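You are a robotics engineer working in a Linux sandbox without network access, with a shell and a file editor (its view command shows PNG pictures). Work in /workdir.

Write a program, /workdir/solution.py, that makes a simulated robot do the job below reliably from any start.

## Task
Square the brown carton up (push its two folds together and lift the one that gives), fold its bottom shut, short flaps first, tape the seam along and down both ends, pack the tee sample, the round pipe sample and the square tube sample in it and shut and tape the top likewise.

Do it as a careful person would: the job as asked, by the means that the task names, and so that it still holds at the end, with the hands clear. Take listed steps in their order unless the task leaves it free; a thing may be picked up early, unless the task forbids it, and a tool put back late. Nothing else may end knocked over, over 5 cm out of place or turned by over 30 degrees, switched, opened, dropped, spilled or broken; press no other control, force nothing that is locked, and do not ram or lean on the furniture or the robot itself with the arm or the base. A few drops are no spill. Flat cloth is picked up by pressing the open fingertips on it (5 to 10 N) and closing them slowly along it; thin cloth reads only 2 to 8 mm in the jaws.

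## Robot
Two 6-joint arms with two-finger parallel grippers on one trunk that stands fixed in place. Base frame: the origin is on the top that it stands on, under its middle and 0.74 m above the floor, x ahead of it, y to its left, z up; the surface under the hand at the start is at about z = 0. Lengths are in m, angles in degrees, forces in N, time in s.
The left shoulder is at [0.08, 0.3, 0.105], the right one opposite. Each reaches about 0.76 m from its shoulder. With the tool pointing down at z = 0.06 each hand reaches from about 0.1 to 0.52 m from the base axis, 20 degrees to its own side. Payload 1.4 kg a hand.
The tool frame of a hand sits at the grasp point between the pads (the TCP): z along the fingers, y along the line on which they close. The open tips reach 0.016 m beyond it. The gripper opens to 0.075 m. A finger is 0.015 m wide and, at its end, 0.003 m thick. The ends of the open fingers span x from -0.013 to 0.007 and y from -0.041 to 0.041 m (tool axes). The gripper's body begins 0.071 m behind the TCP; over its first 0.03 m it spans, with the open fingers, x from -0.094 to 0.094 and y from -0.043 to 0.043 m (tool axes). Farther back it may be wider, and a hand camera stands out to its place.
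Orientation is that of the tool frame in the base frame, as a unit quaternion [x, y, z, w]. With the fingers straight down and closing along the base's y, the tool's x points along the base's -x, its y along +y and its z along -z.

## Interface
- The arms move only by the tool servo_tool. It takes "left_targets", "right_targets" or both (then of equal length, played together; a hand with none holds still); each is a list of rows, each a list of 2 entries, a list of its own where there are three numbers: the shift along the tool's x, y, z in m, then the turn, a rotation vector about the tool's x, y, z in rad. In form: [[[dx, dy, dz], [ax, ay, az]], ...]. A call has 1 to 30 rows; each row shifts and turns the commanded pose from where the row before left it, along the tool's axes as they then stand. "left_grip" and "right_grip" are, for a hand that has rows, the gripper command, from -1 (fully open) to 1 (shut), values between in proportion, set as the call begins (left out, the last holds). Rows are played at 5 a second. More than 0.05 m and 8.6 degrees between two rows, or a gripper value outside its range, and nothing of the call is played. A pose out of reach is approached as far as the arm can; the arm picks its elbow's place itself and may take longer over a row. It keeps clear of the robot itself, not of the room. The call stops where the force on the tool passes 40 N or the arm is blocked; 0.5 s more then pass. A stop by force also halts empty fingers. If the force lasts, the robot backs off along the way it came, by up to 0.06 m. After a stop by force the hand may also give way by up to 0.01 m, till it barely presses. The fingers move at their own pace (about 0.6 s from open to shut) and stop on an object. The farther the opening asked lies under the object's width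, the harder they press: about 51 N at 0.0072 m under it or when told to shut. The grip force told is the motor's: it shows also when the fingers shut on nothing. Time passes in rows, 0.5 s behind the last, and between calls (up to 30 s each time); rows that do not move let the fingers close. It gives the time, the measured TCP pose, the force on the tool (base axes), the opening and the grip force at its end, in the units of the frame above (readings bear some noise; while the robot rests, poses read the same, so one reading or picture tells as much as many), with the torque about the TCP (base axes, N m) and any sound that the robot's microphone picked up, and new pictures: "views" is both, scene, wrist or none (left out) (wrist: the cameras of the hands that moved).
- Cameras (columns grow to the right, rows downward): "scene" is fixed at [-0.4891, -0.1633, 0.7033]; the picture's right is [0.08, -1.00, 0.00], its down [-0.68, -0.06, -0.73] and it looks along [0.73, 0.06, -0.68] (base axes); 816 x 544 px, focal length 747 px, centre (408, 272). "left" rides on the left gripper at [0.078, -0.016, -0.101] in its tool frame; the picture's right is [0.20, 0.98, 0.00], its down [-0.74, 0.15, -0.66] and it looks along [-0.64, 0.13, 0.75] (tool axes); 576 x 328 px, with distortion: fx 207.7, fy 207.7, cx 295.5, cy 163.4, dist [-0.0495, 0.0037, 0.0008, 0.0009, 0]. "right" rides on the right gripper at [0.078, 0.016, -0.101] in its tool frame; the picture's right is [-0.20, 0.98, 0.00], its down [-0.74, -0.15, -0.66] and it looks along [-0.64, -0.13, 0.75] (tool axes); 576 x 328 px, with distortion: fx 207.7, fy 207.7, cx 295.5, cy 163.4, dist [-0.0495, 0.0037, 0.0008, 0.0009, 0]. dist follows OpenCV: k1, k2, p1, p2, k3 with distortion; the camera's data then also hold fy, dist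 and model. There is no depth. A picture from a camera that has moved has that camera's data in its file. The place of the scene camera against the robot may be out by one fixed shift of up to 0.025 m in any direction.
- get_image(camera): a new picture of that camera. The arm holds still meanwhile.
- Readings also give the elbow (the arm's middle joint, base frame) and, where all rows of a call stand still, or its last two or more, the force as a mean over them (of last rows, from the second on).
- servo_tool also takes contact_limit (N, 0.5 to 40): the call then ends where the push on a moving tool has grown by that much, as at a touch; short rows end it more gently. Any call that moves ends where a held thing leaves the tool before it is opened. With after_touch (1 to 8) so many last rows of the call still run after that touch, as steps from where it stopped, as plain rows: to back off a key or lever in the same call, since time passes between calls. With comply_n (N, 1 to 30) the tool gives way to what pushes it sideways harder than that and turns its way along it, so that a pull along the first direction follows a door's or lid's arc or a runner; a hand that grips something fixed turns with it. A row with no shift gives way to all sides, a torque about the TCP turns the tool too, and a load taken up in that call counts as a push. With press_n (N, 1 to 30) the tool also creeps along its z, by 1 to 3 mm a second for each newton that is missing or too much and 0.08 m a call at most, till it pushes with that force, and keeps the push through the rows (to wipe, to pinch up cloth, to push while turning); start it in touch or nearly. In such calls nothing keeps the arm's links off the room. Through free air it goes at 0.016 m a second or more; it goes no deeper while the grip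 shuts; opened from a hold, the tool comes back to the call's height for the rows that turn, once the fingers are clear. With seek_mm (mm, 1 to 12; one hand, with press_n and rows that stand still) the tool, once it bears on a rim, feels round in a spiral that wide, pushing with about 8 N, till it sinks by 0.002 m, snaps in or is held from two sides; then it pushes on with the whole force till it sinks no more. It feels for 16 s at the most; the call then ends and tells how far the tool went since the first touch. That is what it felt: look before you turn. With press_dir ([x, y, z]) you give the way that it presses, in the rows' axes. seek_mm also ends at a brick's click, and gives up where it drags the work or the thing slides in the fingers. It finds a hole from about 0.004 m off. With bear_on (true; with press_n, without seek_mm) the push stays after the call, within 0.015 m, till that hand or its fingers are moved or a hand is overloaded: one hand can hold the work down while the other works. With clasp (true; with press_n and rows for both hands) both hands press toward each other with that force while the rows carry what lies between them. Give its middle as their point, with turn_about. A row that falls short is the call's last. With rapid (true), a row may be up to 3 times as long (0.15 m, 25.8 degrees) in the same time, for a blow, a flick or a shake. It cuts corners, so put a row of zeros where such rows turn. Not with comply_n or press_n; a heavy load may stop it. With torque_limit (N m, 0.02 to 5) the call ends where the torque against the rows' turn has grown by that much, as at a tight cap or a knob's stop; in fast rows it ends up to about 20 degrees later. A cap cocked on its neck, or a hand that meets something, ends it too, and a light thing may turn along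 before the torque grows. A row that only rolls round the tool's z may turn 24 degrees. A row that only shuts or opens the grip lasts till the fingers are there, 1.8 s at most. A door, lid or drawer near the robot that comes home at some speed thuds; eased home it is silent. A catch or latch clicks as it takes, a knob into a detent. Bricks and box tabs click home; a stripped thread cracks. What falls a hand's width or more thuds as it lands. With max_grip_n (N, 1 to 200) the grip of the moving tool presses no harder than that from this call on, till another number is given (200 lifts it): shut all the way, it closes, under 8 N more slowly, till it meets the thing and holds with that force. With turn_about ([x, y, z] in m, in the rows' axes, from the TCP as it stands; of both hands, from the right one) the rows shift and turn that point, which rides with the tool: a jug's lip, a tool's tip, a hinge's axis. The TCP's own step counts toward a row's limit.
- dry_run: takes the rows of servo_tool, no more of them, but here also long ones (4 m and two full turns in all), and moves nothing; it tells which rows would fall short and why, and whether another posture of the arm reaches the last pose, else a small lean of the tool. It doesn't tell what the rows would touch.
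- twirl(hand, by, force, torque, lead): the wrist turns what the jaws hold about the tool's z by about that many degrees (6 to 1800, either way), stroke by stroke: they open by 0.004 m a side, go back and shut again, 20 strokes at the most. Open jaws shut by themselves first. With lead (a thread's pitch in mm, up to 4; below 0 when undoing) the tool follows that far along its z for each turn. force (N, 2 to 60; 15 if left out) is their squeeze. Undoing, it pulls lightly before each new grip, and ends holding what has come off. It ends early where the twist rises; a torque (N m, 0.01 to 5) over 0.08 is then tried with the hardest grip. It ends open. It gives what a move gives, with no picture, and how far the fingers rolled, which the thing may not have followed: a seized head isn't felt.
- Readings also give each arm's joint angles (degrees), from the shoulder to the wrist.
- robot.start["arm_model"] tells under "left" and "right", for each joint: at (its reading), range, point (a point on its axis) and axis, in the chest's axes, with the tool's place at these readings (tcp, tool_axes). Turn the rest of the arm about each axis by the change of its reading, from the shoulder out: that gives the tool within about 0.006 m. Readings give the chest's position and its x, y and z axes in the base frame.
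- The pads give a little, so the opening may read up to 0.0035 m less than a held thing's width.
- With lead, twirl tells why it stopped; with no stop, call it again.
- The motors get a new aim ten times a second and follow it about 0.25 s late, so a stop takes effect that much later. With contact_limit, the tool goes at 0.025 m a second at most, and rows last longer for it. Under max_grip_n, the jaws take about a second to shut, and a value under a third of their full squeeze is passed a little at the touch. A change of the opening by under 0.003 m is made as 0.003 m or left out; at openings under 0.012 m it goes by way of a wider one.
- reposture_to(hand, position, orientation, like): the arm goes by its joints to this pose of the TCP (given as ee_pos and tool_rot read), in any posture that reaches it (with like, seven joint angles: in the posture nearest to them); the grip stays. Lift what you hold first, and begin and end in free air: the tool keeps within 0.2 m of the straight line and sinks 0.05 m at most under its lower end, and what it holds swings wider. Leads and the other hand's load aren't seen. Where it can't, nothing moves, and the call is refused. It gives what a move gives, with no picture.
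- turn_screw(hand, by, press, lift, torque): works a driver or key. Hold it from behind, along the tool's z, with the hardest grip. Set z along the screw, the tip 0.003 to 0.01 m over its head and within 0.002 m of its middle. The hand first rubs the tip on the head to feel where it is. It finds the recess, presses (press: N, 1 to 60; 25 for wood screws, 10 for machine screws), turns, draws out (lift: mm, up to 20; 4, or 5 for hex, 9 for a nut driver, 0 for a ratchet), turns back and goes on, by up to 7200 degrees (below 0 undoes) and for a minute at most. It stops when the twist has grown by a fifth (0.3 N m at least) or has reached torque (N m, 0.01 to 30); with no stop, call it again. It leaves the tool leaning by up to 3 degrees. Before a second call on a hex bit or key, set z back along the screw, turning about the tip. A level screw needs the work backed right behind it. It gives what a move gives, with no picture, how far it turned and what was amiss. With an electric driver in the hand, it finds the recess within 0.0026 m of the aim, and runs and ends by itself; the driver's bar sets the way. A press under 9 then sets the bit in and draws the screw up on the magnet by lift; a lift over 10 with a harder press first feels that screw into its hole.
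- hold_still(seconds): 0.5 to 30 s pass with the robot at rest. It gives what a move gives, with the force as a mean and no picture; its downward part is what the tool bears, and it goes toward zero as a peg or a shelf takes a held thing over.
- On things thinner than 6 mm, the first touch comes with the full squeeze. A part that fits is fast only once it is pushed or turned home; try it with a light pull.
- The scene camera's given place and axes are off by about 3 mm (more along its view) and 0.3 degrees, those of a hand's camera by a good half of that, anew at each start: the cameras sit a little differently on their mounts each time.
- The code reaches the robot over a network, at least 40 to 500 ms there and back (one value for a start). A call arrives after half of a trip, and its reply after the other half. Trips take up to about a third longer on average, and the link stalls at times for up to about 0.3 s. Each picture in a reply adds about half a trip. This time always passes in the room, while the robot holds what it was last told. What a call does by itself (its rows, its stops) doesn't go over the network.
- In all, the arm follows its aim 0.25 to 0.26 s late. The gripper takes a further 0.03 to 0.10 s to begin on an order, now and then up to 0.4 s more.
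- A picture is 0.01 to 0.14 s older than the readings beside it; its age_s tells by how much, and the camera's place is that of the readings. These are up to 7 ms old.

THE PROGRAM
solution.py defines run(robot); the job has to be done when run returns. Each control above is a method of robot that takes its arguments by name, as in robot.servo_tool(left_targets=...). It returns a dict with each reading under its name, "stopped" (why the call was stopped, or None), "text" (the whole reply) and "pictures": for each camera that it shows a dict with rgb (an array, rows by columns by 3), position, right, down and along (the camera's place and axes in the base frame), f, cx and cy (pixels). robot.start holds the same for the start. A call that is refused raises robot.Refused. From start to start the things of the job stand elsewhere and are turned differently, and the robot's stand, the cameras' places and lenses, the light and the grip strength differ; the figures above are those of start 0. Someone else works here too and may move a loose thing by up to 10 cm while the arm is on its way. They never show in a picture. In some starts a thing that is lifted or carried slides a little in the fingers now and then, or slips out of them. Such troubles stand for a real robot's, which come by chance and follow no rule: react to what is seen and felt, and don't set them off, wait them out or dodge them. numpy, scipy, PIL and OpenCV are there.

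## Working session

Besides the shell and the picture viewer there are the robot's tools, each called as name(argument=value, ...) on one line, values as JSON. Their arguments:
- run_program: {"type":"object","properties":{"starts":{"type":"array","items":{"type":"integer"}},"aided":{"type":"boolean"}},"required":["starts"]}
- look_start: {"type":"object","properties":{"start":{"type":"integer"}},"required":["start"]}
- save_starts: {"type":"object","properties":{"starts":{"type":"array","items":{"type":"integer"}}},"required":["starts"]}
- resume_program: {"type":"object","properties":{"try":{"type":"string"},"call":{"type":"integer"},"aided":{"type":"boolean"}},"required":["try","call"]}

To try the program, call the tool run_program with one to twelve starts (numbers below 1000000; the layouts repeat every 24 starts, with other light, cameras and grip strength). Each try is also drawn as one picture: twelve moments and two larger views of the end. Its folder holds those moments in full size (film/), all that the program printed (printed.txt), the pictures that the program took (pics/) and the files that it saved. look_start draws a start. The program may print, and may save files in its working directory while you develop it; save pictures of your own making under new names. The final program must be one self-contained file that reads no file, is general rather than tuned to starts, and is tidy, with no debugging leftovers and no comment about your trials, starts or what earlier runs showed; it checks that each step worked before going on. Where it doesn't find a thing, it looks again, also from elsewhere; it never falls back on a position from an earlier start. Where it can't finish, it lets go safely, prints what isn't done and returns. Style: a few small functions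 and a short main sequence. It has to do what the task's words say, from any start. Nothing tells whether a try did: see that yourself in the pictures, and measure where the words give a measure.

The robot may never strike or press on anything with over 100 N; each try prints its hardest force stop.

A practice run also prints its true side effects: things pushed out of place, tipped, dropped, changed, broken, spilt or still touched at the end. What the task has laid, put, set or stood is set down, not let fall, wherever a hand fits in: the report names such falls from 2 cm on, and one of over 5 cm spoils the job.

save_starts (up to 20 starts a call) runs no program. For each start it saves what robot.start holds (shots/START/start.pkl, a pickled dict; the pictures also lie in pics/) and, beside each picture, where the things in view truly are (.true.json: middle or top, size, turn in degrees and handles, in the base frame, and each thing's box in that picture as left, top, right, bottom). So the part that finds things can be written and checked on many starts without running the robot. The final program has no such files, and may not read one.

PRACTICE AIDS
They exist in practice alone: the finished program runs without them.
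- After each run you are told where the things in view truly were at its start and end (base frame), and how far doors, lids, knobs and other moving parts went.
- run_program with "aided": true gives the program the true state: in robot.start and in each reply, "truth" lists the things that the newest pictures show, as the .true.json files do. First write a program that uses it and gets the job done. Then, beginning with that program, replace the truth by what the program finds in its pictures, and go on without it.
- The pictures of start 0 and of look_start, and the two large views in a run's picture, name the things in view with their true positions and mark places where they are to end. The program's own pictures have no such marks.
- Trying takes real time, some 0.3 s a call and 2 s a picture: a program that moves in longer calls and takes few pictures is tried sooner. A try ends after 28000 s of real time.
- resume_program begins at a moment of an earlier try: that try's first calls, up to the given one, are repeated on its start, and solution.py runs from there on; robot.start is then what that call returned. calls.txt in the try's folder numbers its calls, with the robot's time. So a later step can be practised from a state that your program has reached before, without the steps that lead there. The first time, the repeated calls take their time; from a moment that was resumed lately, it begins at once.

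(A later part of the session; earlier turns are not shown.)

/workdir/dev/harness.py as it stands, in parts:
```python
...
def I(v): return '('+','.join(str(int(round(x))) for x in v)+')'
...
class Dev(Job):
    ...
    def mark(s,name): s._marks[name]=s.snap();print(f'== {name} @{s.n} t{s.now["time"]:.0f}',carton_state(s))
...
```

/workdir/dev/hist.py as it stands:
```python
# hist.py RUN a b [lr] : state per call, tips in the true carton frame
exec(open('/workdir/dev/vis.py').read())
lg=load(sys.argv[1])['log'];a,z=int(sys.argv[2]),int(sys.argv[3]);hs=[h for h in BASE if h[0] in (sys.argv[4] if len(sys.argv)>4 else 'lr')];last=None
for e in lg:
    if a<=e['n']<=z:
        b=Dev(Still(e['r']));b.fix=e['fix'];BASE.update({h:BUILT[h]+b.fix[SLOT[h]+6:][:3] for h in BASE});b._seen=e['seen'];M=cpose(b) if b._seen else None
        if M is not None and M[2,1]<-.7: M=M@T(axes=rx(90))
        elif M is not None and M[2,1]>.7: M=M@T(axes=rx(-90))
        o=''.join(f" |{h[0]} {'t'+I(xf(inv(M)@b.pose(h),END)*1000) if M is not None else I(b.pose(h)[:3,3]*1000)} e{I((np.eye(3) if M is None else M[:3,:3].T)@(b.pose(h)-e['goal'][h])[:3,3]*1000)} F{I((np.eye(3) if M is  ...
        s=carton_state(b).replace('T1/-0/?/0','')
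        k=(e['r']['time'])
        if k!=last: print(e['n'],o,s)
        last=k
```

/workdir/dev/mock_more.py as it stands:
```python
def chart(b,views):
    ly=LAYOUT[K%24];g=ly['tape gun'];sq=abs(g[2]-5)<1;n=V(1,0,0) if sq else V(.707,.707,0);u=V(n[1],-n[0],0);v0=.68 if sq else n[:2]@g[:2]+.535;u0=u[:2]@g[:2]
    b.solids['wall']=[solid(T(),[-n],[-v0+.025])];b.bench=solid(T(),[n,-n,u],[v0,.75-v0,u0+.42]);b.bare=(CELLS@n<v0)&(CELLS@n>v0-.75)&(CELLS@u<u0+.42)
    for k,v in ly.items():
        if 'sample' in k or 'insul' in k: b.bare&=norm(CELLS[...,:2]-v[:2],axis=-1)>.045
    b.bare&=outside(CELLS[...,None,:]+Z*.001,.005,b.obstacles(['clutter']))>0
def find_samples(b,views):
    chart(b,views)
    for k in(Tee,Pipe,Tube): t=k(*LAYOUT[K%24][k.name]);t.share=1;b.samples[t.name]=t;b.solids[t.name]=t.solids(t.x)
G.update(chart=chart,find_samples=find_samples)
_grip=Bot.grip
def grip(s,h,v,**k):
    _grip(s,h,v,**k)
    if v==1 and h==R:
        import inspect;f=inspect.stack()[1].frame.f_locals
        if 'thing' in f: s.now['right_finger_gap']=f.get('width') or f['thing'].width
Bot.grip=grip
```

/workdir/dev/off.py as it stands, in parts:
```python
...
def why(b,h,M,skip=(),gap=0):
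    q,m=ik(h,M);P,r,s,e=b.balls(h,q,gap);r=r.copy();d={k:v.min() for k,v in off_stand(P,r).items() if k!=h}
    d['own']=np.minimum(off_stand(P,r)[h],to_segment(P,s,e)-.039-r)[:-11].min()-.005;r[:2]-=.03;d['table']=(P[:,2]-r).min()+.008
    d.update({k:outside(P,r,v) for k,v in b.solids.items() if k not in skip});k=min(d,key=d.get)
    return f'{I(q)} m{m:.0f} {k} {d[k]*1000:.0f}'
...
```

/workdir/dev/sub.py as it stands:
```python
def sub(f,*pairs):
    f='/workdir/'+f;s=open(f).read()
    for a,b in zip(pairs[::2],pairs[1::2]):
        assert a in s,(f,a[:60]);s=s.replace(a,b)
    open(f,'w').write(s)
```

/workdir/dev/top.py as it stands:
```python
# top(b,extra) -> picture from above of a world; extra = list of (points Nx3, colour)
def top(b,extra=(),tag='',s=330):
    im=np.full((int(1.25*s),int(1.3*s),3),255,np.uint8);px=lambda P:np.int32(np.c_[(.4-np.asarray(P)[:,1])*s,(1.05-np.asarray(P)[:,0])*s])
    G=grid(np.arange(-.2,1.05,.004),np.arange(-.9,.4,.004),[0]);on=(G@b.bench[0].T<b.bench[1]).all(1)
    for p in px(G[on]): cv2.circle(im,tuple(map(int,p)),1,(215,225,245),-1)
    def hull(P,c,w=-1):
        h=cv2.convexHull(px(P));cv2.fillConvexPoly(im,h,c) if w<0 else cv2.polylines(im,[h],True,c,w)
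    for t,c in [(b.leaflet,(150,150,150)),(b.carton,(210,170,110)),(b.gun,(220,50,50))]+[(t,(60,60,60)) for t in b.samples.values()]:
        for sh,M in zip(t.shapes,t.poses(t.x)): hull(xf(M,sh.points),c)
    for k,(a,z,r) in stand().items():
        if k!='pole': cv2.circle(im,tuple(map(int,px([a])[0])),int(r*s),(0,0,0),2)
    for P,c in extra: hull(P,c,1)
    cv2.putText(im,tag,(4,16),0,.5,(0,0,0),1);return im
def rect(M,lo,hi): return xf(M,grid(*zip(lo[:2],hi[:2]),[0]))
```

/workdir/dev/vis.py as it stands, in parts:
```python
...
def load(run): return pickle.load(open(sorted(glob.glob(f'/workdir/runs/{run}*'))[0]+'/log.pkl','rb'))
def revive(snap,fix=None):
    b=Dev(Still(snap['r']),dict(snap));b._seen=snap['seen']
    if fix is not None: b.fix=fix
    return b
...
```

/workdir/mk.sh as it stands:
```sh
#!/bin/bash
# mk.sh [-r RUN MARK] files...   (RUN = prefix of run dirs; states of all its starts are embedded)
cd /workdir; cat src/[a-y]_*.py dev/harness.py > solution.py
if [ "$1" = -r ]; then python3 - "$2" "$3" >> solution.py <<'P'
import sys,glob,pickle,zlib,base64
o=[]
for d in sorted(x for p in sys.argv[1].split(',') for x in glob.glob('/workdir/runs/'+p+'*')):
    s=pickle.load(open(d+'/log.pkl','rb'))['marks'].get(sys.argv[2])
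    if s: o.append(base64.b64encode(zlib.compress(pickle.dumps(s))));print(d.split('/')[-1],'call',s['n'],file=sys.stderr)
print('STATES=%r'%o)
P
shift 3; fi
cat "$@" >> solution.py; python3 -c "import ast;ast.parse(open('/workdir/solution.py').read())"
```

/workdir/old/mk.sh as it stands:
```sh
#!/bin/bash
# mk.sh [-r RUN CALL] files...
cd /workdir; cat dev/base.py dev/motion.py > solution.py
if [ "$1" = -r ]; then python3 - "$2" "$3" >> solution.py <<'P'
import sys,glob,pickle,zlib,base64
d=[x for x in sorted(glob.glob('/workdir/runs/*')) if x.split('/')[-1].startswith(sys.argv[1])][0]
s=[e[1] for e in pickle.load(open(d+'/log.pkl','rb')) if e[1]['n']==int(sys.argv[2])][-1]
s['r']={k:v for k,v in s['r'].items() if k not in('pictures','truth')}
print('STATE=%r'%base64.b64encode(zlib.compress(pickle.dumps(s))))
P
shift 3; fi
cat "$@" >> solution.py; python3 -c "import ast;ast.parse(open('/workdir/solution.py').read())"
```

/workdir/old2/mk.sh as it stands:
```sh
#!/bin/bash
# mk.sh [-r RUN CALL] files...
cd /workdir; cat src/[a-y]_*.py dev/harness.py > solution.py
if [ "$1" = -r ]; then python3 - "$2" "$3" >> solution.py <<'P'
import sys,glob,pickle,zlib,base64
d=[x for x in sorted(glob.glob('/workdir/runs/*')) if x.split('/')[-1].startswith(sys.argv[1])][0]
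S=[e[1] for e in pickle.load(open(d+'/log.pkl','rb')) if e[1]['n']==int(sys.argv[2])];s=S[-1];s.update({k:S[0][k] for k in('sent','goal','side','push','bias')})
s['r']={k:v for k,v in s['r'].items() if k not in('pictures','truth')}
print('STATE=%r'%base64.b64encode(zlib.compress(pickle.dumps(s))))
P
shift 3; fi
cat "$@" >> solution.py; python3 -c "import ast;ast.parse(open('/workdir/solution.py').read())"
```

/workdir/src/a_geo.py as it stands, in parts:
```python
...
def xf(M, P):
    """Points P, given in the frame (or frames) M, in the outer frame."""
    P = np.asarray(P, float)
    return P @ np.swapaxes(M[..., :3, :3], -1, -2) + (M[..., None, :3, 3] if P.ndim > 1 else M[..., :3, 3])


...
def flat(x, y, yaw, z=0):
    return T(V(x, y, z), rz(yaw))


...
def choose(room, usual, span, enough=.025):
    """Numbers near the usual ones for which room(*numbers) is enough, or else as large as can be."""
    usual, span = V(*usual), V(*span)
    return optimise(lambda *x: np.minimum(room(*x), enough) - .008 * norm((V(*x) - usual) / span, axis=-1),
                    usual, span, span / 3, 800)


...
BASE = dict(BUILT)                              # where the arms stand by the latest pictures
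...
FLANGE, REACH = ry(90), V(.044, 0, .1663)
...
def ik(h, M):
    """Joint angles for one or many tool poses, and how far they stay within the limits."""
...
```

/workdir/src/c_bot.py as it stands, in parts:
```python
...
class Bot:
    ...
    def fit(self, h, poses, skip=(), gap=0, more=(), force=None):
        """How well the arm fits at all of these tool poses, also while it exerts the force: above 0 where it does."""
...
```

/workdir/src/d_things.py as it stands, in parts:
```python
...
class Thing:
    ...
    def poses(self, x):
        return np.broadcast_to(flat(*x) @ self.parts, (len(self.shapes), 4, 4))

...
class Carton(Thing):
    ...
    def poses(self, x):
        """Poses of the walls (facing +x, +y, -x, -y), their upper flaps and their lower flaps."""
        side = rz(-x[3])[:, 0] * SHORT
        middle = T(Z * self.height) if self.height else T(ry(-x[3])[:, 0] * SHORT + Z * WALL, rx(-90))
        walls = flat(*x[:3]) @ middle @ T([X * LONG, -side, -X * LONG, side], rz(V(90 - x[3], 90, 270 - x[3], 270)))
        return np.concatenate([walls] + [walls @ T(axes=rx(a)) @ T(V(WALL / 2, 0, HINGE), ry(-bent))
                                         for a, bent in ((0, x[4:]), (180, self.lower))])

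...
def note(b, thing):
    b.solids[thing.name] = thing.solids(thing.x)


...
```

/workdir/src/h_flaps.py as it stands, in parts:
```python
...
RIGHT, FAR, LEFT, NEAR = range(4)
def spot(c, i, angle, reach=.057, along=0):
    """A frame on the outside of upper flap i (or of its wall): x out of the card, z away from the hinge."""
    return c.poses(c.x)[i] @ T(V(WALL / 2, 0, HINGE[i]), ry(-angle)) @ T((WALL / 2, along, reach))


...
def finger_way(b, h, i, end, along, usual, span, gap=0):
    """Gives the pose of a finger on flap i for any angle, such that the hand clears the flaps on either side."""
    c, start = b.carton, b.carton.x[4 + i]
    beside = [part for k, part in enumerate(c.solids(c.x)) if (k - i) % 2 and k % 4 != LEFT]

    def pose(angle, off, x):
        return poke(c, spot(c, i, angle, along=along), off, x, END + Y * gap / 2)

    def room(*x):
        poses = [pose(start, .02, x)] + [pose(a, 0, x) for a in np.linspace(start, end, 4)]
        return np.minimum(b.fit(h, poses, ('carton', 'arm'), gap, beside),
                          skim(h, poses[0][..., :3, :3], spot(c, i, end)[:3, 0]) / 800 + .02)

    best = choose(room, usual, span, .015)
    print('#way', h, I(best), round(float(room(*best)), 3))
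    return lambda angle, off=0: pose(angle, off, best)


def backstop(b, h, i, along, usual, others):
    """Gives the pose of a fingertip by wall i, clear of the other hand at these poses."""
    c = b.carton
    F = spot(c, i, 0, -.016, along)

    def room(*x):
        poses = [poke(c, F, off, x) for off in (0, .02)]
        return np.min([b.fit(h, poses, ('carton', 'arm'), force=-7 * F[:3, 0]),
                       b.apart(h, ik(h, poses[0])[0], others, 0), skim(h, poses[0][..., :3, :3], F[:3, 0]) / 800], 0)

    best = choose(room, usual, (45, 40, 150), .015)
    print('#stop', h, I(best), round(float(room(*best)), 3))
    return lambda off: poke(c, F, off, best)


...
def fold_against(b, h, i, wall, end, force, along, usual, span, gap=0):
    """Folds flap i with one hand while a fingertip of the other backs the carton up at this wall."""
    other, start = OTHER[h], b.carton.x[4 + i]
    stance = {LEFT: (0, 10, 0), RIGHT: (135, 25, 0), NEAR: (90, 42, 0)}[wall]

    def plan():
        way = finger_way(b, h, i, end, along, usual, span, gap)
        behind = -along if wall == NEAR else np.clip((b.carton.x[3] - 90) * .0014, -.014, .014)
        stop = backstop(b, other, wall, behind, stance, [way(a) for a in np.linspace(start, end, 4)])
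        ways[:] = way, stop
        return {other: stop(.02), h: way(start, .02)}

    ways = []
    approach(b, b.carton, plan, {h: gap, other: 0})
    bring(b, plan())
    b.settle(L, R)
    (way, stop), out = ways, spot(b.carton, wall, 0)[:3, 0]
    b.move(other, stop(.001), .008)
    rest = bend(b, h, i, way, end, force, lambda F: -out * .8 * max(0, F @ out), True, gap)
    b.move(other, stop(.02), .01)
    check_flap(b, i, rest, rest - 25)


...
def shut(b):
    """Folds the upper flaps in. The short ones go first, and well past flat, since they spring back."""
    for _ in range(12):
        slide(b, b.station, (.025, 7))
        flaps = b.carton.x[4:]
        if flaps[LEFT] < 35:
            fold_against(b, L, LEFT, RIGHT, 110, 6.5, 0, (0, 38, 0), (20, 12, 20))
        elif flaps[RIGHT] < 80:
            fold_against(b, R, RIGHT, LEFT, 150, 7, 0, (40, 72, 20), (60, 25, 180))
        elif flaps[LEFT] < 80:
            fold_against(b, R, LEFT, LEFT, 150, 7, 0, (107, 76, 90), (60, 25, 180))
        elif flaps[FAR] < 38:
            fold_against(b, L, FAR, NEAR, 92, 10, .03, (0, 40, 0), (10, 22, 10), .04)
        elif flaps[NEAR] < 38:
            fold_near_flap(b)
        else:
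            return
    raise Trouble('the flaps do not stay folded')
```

View /workdir/runs/073_start12/film.png

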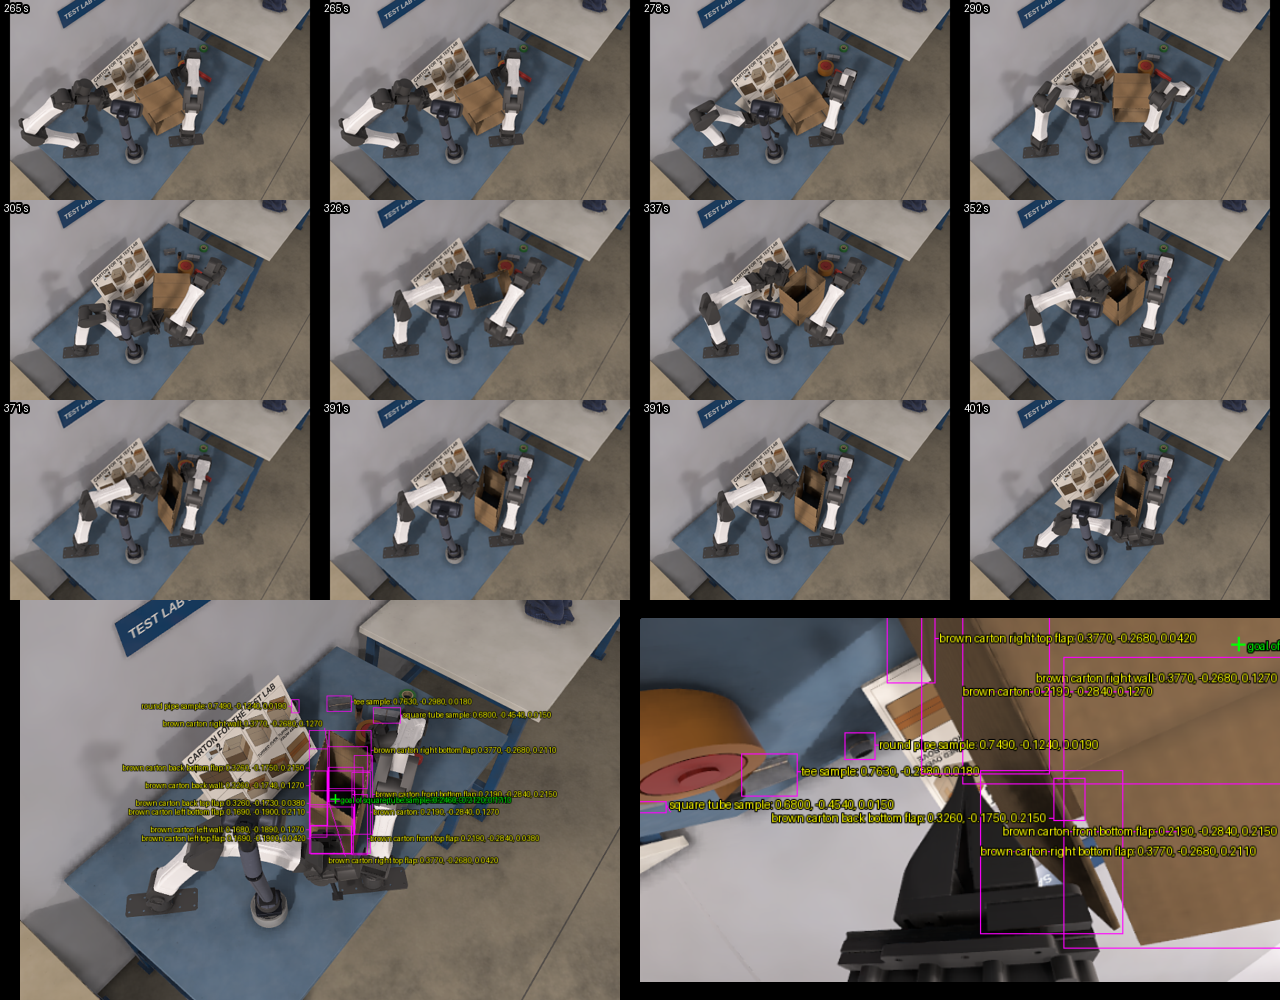

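```bash
cd /workdir && python3 dev/hist.py 073 220 240 | cut -c1-200
```

```text
220  |l t(-35,78,132) e(2,0,-8) F(0,1,-5) g29 |r t(188,-220,200) e(-2,-1,5) F(-1,-3,-1) g0 W88.1 T1/?/1/0 C(298,-188,127)(-50,0,-90)
221  |l t(-37,78,132) e(1,-1,-7) F(1,3,-4) g29 |r t(134,-2,30) e(-1,-3,-1) F(-7,0,-4) g0 W88.1 T1/-0/1/0 C(298,-188,127)(-50,0,-90)
222  |l t(-136,2,103) e(-3,1,-1) F(0,-1,3) g0 |r t(134,-2,31) e(-1,-2,0) F(-6,0,-4) g0 W88.1 T1/-0/1/0 C(298,-188,127)(-50,0,-90)
226  |l t(-135,2,103) e(-2,1,-1) F(1,-1,4) g0 |r t(132,-3,28) e(-1,-3,-3) F(5,1,3) g0 W88.1 T1/-0/1/0 C(298,-188,127)(-50,0,-90)
227  |l t(-136,-2,103) e(-1,-1,-1) F(2,2,2) g0 |r t(132,-2,28) e(0,-3,-3) F(5,1,2) g0 W88.1 T1/-0/1/0 C(298,-188,127)(-50,0,-90)
228  |l t(-137,1,104) e(-2,2,0) F(-7,3,-8) g0 |r t(133,0,27) e(0,0,-3) F(8,0,2) g0 W88.1 T1/-0/1/0 C(298,-188,127)(-50,0,-90)
229  |l t(-136,-2,104) e(-1,-1,0) F(-6,5,-7) g0 |r t(133,-1,31) e(1,-1,0) F(1,0,-4) g0 W88.1 T1/-0/1/0 C(298,-188,127)(-50,0,-90)
230  |l t(-133,0,107) e(2,1,3) F(-8,3,-7) g0 |r t(132,1,32) e(-1,1,2) F(1,0,-4) g0 W88.1 T1/-0/1/0 C(298,-188,127)(-50,0,-90)
231  |l t(-132,0,108) e(3,1,4) F(-3,1,-2) g0 |r t(114,1,31) e(0,0,0) F(8,-1,3) g0 W88.1 T1/-0/1/0 C(297,-188,127)(-50,0,-90)
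232  |l t(-115,1,104) e(0,2,0) F(-8,3,-8) g0 |r t(114,1,30) e(0,1,0) F(8,-2,3) g0 W88.1 T1/-0/1/0 C(298,-188,127)(-50,0,-90)
233  |l t(-84,68,103) e(6,2,0) F(-9,6,-8) g0 |r t(112,-1,31) e(-3,1,0) F(7,-2,1) g0 W69.3 B5/-0/0/0 T1/-0/1/-0 C(274,-214,127)(-32,0,-90)
234  |l t(-83,68,103) e(6,1,0) F(-6,6,-7) g0 |r t(112,-1,31) e(-3,1,0) F(6,-3,1) g0 W68.7 B5/-0/0/0 T1/-0/1/-0 C(273,-214,127)(-31,0,-90)
235  |l t(-69,65,101) e(5,-3,3) F(-9,7,-6) g0 |r t(111,-2,31) e(-5,1,1) F(3,-1,-1) g0 W58.9 B5/-0/-0/0 T1/-0/1/-0 C(271,-216,127)(-29,0,-90)
236  |l t(-68,64,101) e(5,-5,3) F(-7,6,-6) g0 |r t(111,-2,32) e(-4,1,1) F(5,-4,0) g0 W57.9 B5/-0/-0/0 T1/-0/1/-0 C(271,-217,127)(-29,0,-90)
237  |l t(-63,63,92) e(-1,-5,0) F(-9,6,-3) g0 |r t(110,-4,32) e(-4,2,1) F(1,-1,-3) g0 W52.7 B4/-0/-1/-0 T1/-0/0/-0 C(271,-218,127)(-27,0,-90)
238  |l t(-63,74,65) e(-7,6,-16) F(-3,2,1) g0 |r t(109,-5,32) e(-2,2,1) F(-1,0,-2) g0 W51.3 B2/-0/-1/0 T1/-0/0/-0 C(273,-221,127)(-25,0,-90)
239  |l t(-62,74,65) e(-7,7,-15) F(-3,2,1) g0 |r t(109,-5,32) e(-2,2,1) F(-2,0,-3) g0 W51.3 B2/-0/-1/0 T1/-0/0/-0 C(273,-221,127)(-25,0,-90)
240  |l t(-61,73,65) e(-9,5,-4) F(-3,0,3) g0 |r t(110,-6,32) e(2,0,1) F(-4,2,-3) g0 W50.4 B2/-0/-1/0 T1/-0/0/-0 C(275,-225,127)(-24,0,-90)
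```

```bash
cd /workdir && cat dev/sub.py
python3 - <<'E'
import sys;sys.path.insert(0,'dev')
from sub import sub
sub('src/h_flaps.py',
'''def backstop(b, h, i, along, usual, others):
    """Gives the pose of a fingertip by wall i, clear of the other hand at these poses."""
    c = b.carton
    F = spot(c, i, 0, -.016, along)
''','''STANCE = {LEFT: ((0, 12, 0), (2, 25, 2), .06), RIGHT: ((135, 25, 0), (45, 40, 150), 0),
          NEAR: ((90, 42, 0), (45, 40, 150), 0)}      # of a hand that backs up a wall: angles, their span, opening


def backstop(b, h, i, along, others):
    """Gives the pose of the fingertips by wall i, clear of the other hand at these poses."""
    c, (usual, span, gap) = b.carton, STANCE[i]
    F = spot(c, i, 0, -.016, along)
''',
"b.fit(h, poses, ('carton', 'arm'), force=-7 * F[:3, 0])","b.fit(h, poses, ('carton', 'arm'), gap, force=-7 * F[:3, 0])",
"choose(room, usual, (45, 40, 150), .015)","choose(room, usual, span, .015)",
"""    stance = {LEFT: (0, 10, 0), RIGHT: (135, 25, 0), NEAR: (90, 42, 0)}[wall]
""","",
"""        behind = -along if wall == NEAR else np.clip((b.carton.x[3] - 90) * .0014, -.014, .014)
        stop = backstop(b, other, wall, behind, stance, [way""","""        stop = backstop(b, other, wall, -along, [way""",
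"{h: gap, other: 0}","{h: gap, other: STANCE[wall][2]}",
"""        if flaps[LEFT] < 35:
            fold_against(b, L, LEFT, RIGHT, 110, 6.5, 0, (0, 38, 0), (20, 12, 20))
        elif flaps[RIGHT] < 80:
            fold_against(b, R, RIGHT, LEFT, 150, 7, 0, (40, 72, 20), (60, 25, 180))
""","""        if flaps[RIGHT] < 80:
            fold_against(b, R, RIGHT, LEFT, 150, 7, 0, (20, 70, 0), (50, 15, 180))
        elif flaps[LEFT] < 35:
            fold_against(b, L, LEFT, RIGHT, 110, 6.5, 0, (0, 62, 0), (20, 15, 20))
""")
E
cat > dev/j3.py <<'E'
def job(b):
    b.station=flat(.31,-.2,-50)
    shut(b);b.mark('shut')
E
./mk.sh -r 073_start12 stood dev/j3.py; cat dev/mock.py; python3 dev/mock.py 12 | cut -c1-200
```

```text
def sub(f,*pairs):
    f='/workdir/'+f;s=open(f).read()
    for a,b in zip(pairs[::2],pairs[1::2]):
        assert a in s,(f,a[:60]);s=s.replace(a,b)
    open(f,'w').write(s)
# kinematic stand-in: catches crashes, reach and self-collision before a real run.  mock.py START[,START..] [v]
import sys,io,contextlib,os,json;os.chdir('/tmp')
G={'__name__':'sol','MOCK':1};exec(open('/workdir/solution.py').read(),G);globals().update({k:v for k,v in G.items() if k!='__name__'})
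LAYOUT=pickle.load(open('/workdir/dev/layouts.pkl','rb'))
class Mock:
    class Refused(Exception): pass
    def __init__(s,k):
        s.start=pickle.load(open(f'/workdir/shots/{k%24}/start.pkl','rb'));s.pics=s.start['pictures']
        s.cmd={h:T(s.start[h+'_ee_pos'],Rotation.from_quat(s.start[h+'_tool_rot']).as_matrix()) for h in BASE}
        if 'STATES' in G:
            st=[pickle.loads(zlib.decompress(base64.b64decode(x))) for x in G['STATES']];st=min(st,key=lambda a:norm(a['leaflet'][2]['x'][:2]-LAYOUT[k%24]['leaflet'][:2]));s.cmd=st['sent'];s.start=dict(st['r'],pictures=s.pics)
        s.r=dict(s.start,text='',stopped=None)
    def servo_tool(s,views=None,**a):
        s.r=r=dict(s.r)
        for h in BASE:
            for d,w in a.get(h+'_targets',[]): s.cmd[h]=s.cmd[h]@T(d,rot(w))
            M=s.cmd[h];r[h+'_ee_pos']=M[:3,3];r[h+'_tool_rot']=Rotation.from_matrix(M[:3,:3]).as_quat()
            if h+'_grip' in a: r[h+'_finger_gap']=.0375*(1-a[h+'_grip'])
        r['time']+=.5+.2*max(len(a.get(h+'_targets',[])) for h in BASE);return r
    def get_image(s,camera): return {'pictures':s.pics}
_leads=Bot.leads
def leads(s,h,path):
    q,a=_leads(s,h,path);c=s.own_room(h,q+a).min()
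    if c<-.012: print(f'! guard #{s.n}',h,round(c,3))
    return q,a*0
Mock.dry_run=lambda s,**a:{'text':''}
Bot.leads=leads;Bot.look=lambda s,*c:[];Bot.view=lambda s,*c:None;Dev.view=Bot.view;Dev.snap=lambda s:dict.fromkeys(('n','seen','r','goal','fix','push'))
def touch(s,h,goal,*a,**k): s.move(h,goal);return goal
Bot.touch=touch
def find(b,ts,views,*a,**k):
    t=ts[0]
    if not hasattr(t,'share'): t.x[:3]=LAYOUT[K%24][t.name]
    t.share=1;b.solids[t.name]=t.solids(t.x);return t
G['find']=find
if os.path.exists('/workdir/dev/mock_more.py'): exec(open('/workdir/dev/mock_more.py').read())
for K in eval(sys.argv[1]+','):
    o=io.StringIO();t0=time.time()
    with contextlib.redirect_stdout(o): G['run'](Mock(K))
    print('START',K,f'{time.time()-t0:.0f}s')
    for l in o.getvalue().split('\n'):
        if l.strip() and (l[0] not in '#=' or len(sys.argv)>2): print(' ',l[:200])
START 12 37s
     dry 
  TROUBLE no free way for the right hand ['job:1721', 'shut:1605', 'fold_against:1557', 'approach:1098', 'bring:1077', 'travel:742']073_start12 call 220
```

```bash
cd /workdir && python3 dev/mock.py 12 v | cut -c1-200; cat dev/off.py dev/vis.py | head -80
```

```text
START 12 36s
  #way right (31,63,9) 0.013
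  #stop left (0,12,0) 0.032
  #way right (31,63,9) 0.013
  #stop left (0,12,0) 0.032
  #227 14 |r p(356,-264,244) e(0,0,0) a(0,0,0) F(-3,-1,-2) g0 |l p(215,-88,163) e(0,0,0) a(0,0,0) F(1,0,-5) g60 
  #228 28 |r p(348,-254,240) e(0,0,0) a(0,0,0) F(-3,-1,-2) g0 |l p(215,-88,163) e(0,0,0) a(0,0,0) F(1,0,-5) g60 
  #229 42 |r p(341,-245,233) e(0,0,0) a(0,0,0) F(-3,-1,-2) g0 |l p(215,-88,163) e(0,0,0) a(0,0,0) F(1,0,-5) g60 
  #230 55 |r p(336,-237,223) e(0,0,0) a(0,0,0) F(-3,-1,-2) g0 |l p(215,-88,163) e(0,0,0) a(0,0,0) F(1,0,-5) g60 
  #231 69 |r p(332,-232,211) e(0,0,0) a(0,0,0) F(-3,-1,-2) g0 |l p(215,-88,163) e(0,0,0) a(0,0,0) F(1,0,-5) g60 
  #232 82 |r p(329,-229,198) e(0,0,0) a(0,0,0) F(-3,-1,-2) g0 |l p(215,-88,163) e(0,0,0) a(0,0,0) F(1,0,-5) g60 
  #233 96 |r p(329,-229,185) e(0,0,0) a(0,0,0) F(-3,-1,-2) g0 |l p(215,-88,163) e(0,0,0) a(0,0,0) F(1,0,-5) g60 
  #234 109 |r p(330,-230,172) e(0,0,0) a(0,0,0) F(-3,-1,-2) g0 |l p(215,-88,163) e(0,0,0) a(0,0,0) F(1,0,-5) g60 
  #235 123 |r p(334,-235,159) e(0,0,0) a(0,0,0) F(-3,-1,-2) g0 |l p(215,-88,163) e(0,0,0) a(0,0,0) F(1,0,-5) g60 
  #236 136 |r p(339,-241,149) e(0,0,0) a(0,0,0) F(-3,-1,-2) g0 |l p(215,-88,163) e(0,0,0) a(0,0,0) F(1,0,-5) g60 
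  #237 150 |r p(345,-250,140) e(0,0,0) a(0,0,0) F(-3,-1,-2) g0 |l p(215,-88,163) e(0,0,0) a(0,0,0) F(1,0,-5) g60 
  #239 held |r p(345,-250,140) e(0,0,0) a(0,0,0) F(-3,-1,-2) g0 
  #way left (-1,59,-1) 0.015
  #stop right (117,23,18) 0.004
  #way left (-1,59,-1) 0.015
  #stop right (117,23,18) 0.004
  #248 14 |l p(230,-106,244) e(0,0,0) a(0,0,0) F(1,0,-5) g0 |r p(366,-290,165) e(0,0,0) a(0,0,0) F(-3,-1,-2) g0 
  #249 28 |l p(238,-117,240) e(0,0,0) a(0,0,0) F(1,0,-5) g0 |r p(366,-290,165) e(0,0,0) a(0,0,0) F(-3,-1,-2) g0 
  #250 41 |l p(245,-126,232) e(0,0,0) a(0,0,0) F(1,0,-5) g0 |r p(366,-290,165) e(0,0,0) a(0,0,0) F(-3,-1,-2) g0 
  #251 55 |l p(251,-133,222) e(0,0,0) a(0,0,0) F(1,0,-5) g0 |r p(366,-290,165) e(0,0,0) a(0,0,0) F(-3,-1,-2) g0 
  #252 69 |l p(255,-138,211) e(0,0,0) a(0,0,0) F(1,0,-5) g0 |r p(366,-290,165) e(0,0,0) a(0,0,0) F(-3,-1,-2) g0 
  #253 83 |l p(257,-141,198) e(0,0,0) a(0,0,0) F(1,0,-5) g0 |r p(366,-290,165) e(0,0,0) a(0,0,0) F(-3,-1,-2) g0 
  #254 96 |l p(258,-142,184) e(0,0,0) a(0,0,0) F(1,0,-5) g0 |r p(366,-290,165) e(0,0,0) a(0,0,0) F(-3,-1,-2) g0 
  #255 110 |l p(256,-140,171) e(0,0,0) a(0,0,0) F(1,0,-5) g0 |r p(366,-290,165) e(0,0,0) a(0,0,0) F(-3,-1,-2) g0 
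  #257 held |l p(256,-140,171) e(0,0,0) a(0,0,0) F(1,0,-5) g0 
  #way right (96,70,68) 0.003
  #stop left (-1,-10,0) 0.006
  #way right (96,70,68) 0.003
  #stop left (-1,-10,0) 0.006
  #266 75 |r p(258,-150,205) e(0,0,0) a(0,0,0) F(-3,-1,-2) g0 |l p(215,-87,157) e(0,0,0) a(0,0,0) F(1,0,-5) g60 
  #267 88 |r p(260,-152,193) e(0,0,0) a(0,0,0) F(-3,-1,-2) g0 |l p(215,-87,157) e(0,0,0) a(0,0,0) F(1,0,-5) g60 
  #268 100 |r p(259,-151,181) e(0,0,0) a(0,0,0) F(-3,-1,-2) g0 |l p(215,-87,157) e(0,0,0) a(0,0,0) F(1,0,-5) g60 
  #269 113 |r p(258,-149,169) e(0,0,0) a(0,0,0) F(-3,-1,-2) g0 |l p(215,-87,157) e(0,0,0) a(0,0,0) F(1,0,-5) g60 
  #270 125 |r p(254,-144,158) e(0,0,0) a(0,0,0) F(-3,-1,-2) g0 |l p(215,-87,157) e(0,0,0) a(0,0,0) F(1,0,-5) g60 
  #271 138 |r p(249,-138,148) e(0,0,0) a(0,0,0) F(-3,-1,-2) g0 |l p(215,-87,157) e(0,0,0) a(0,0,0) F(1,0,-5) g60 
     dry 
  #273 150 |r p(243,-131,140) e(0,0,0) a(0,0,0) F(-3,-1,-2) g0 |l p(215,-87,157) e(0,0,0) a(0,0,0) F(1,0,-5) g60 
  #277 held |r p(243,-131,140) e(0,0,0) a(0,0,0) F(-3,-1,-2) g0 
  #way left (0,40,0) 0.02
  #stop right (97,36,-67) 0.015
  TROUBLE no free way for the right hand ['job:1721', 'shut:1605', 'fold_against:1557', 'approach:1098', 'bring:1077', 'travel:742']
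  == end @281 t461 
exec(open('/workdir/dev/vis.py').read())
LAYOUT=pickle.load(open('/workdir/dev/layouts.pkl','rb'))
def world(k):
    b=Dev(Still(start(k)));ly=LAYOUT[k]
    for t in(b.leaflet,b.gun,b.carton): t.x[:3]=ly[t.name];b.solids[t.name]=t.solids(t.x)
    for c in(Tee,Pipe,Tube): t=c(*ly[c.name]);b.samples[t.name]=t;b.solids[t.name]=t.solids(t.x)
    g=ly['tape gun'];sq=abs(g[2]-5)<1;n=V(1,0,0) if sq else V(.707,.707,0);b.solids['wall']=[solid(T(),[-n],[-(.66 if sq else n[:2]@g[:2]+.51)])]
    u=V(n[1],-n[0],0);v0=.68 if sq else n[:2]@g[:2]+.535;b.bench=solid(T(),[n,-n,u],[v0,.75-v0,u[:2]@g[:2]+.42])
    b.goal={h:fk(h,REST[h]) for h in BASE};b.loose=('carton','tape gun','arm','others',*b.samples);return b
def why(b,h,M,skip=(),gap=0):
    q,m=ik(h,M);P,r,s,e=b.balls(h,q,gap);r=r.copy();d={k:v.min() for k,v in off_stand(P,r).items() if k!=h}
    d['own']=np.minimum(off_stand(P,r)[h],to_segment(P,s,e)-.039-r)[:-11].min()-.005;r[:2]-=.03;d['table']=(P[:,2]-r).min()+.008
    d.update({k:outside(P,r,v) for k,v in b.solids.items() if k not in skip});k=min(d,key=d.get)
    return f'{I(q)} m{m:.0f} {k} {d[k]*1000:.0f}'
exec(open('/workdir/dev/top.py').read())
exec(open('/workdir/dev/lib.py').read())
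exec(open('/workdir/dev/harness.py').read())
class Still:
    def __init__(s,r): s.start=r
def load(run): return pickle.load(open(sorted(glob.glob(f'/workdir/runs/{run}*'))[0]+'/log.pkl','rb'))
def revive(snap,fix=None):
    b=Dev(Still(snap['r']),dict(snap));b._seen=snap['seen']
    if fix is not None: b.fix=fix
    return b
def review(e,fix=None,tints=None):
    n,name,p,snap=e;b=revive(snap,fix)
    if tints: b.tints=tints
    v=Job.view(b,name,dict(p,rgb=cv2.imdecode(p['rgb'],1)));v.n=n;return v
PAL=np.uint8([(200,100,0),(60,120,170),(0,160,255),(0,0,255),(0,255,0),(220,220,220)])
def draw(v,things,zoom=1,crop=False):
    im=np.uint8(255*np.clip(v.rgb[:,:,::-1]/255,0,1)**.8).copy();im[v.robot<9]=im[v.robot<9]*.7
    im=cv2.resize(im,None,fx=zoom,fy=zoom,interpolation=cv2.INTER_CUBIC)
    for t in things:
        keep,mine,uv,out=outline(v,t.shapes,t.poses(t.x))
        if len(keep):
            off,ok=borders(v,uv,out,mine,4)
            for p,o,k in zip(uv,off,ok): cv2.circle(im,tuple(np.int32(((p+.5)*zoom-.5)*8)),10,(0,255,0) if k and abs(o)<2 else (0,0,255),-1,16,3)
    if crop: t=things[0];c=v.pixels(marks(t.shapes,t.poses(t.x)).mean(0))*zoom;im=cv2.getRectSubPix(im,crop,(int(c[0]),int(c[1])))
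    cv2.putText(im,f'{v.n}{v.name[0]}',(3,16),0,.6,(0,255,255),2);return im
```

```bash
cd /workdir && cat > dev/t.py <<'E'
exec(open('/workdir/dev/off.py').read())
b=revive(load('073')['marks']['stood']);c=b.carton
c.x[4:]=(90,0,90,0);note(b,c)
way=finger_way(b,L,FAR,92,.03,(0,40,0),(10,22,10),.04)
stop=backstop(b,R,NEAR,-.03,[way(a) for a in (0,30,60,92)])
for o in(0,.02):
    M=stop(o);q=ik(R,M)[0];print(why(b,R,M,('carton',)),why(b,R,M), I((xf(M,-REACH)-BASE[R])*1000))
print(BASE,c.x)
E
python3 dev/t.py
```

```text
#way left (0,40,0) 0.02
#stop right (97,36,-67) 0.015
(41,-74,139,61,-4,-70) m14 own 55 (41,-74,139,61,-4,-70) m14 carton 13 (17,15,185)
(55,-78,138,67,7,-62) m10 own 45 (55,-78,138,67,7,-62) m10 carton 33 (2,2,185)
{'left': array([0.0713, 0.3015, 0.1068]), 'right': array([ 0.0743, -0.2978,  0.0986])} [  0.2979  -0.1886 -50.4894  91.5537  90.       0.      90.       0.    ]
```

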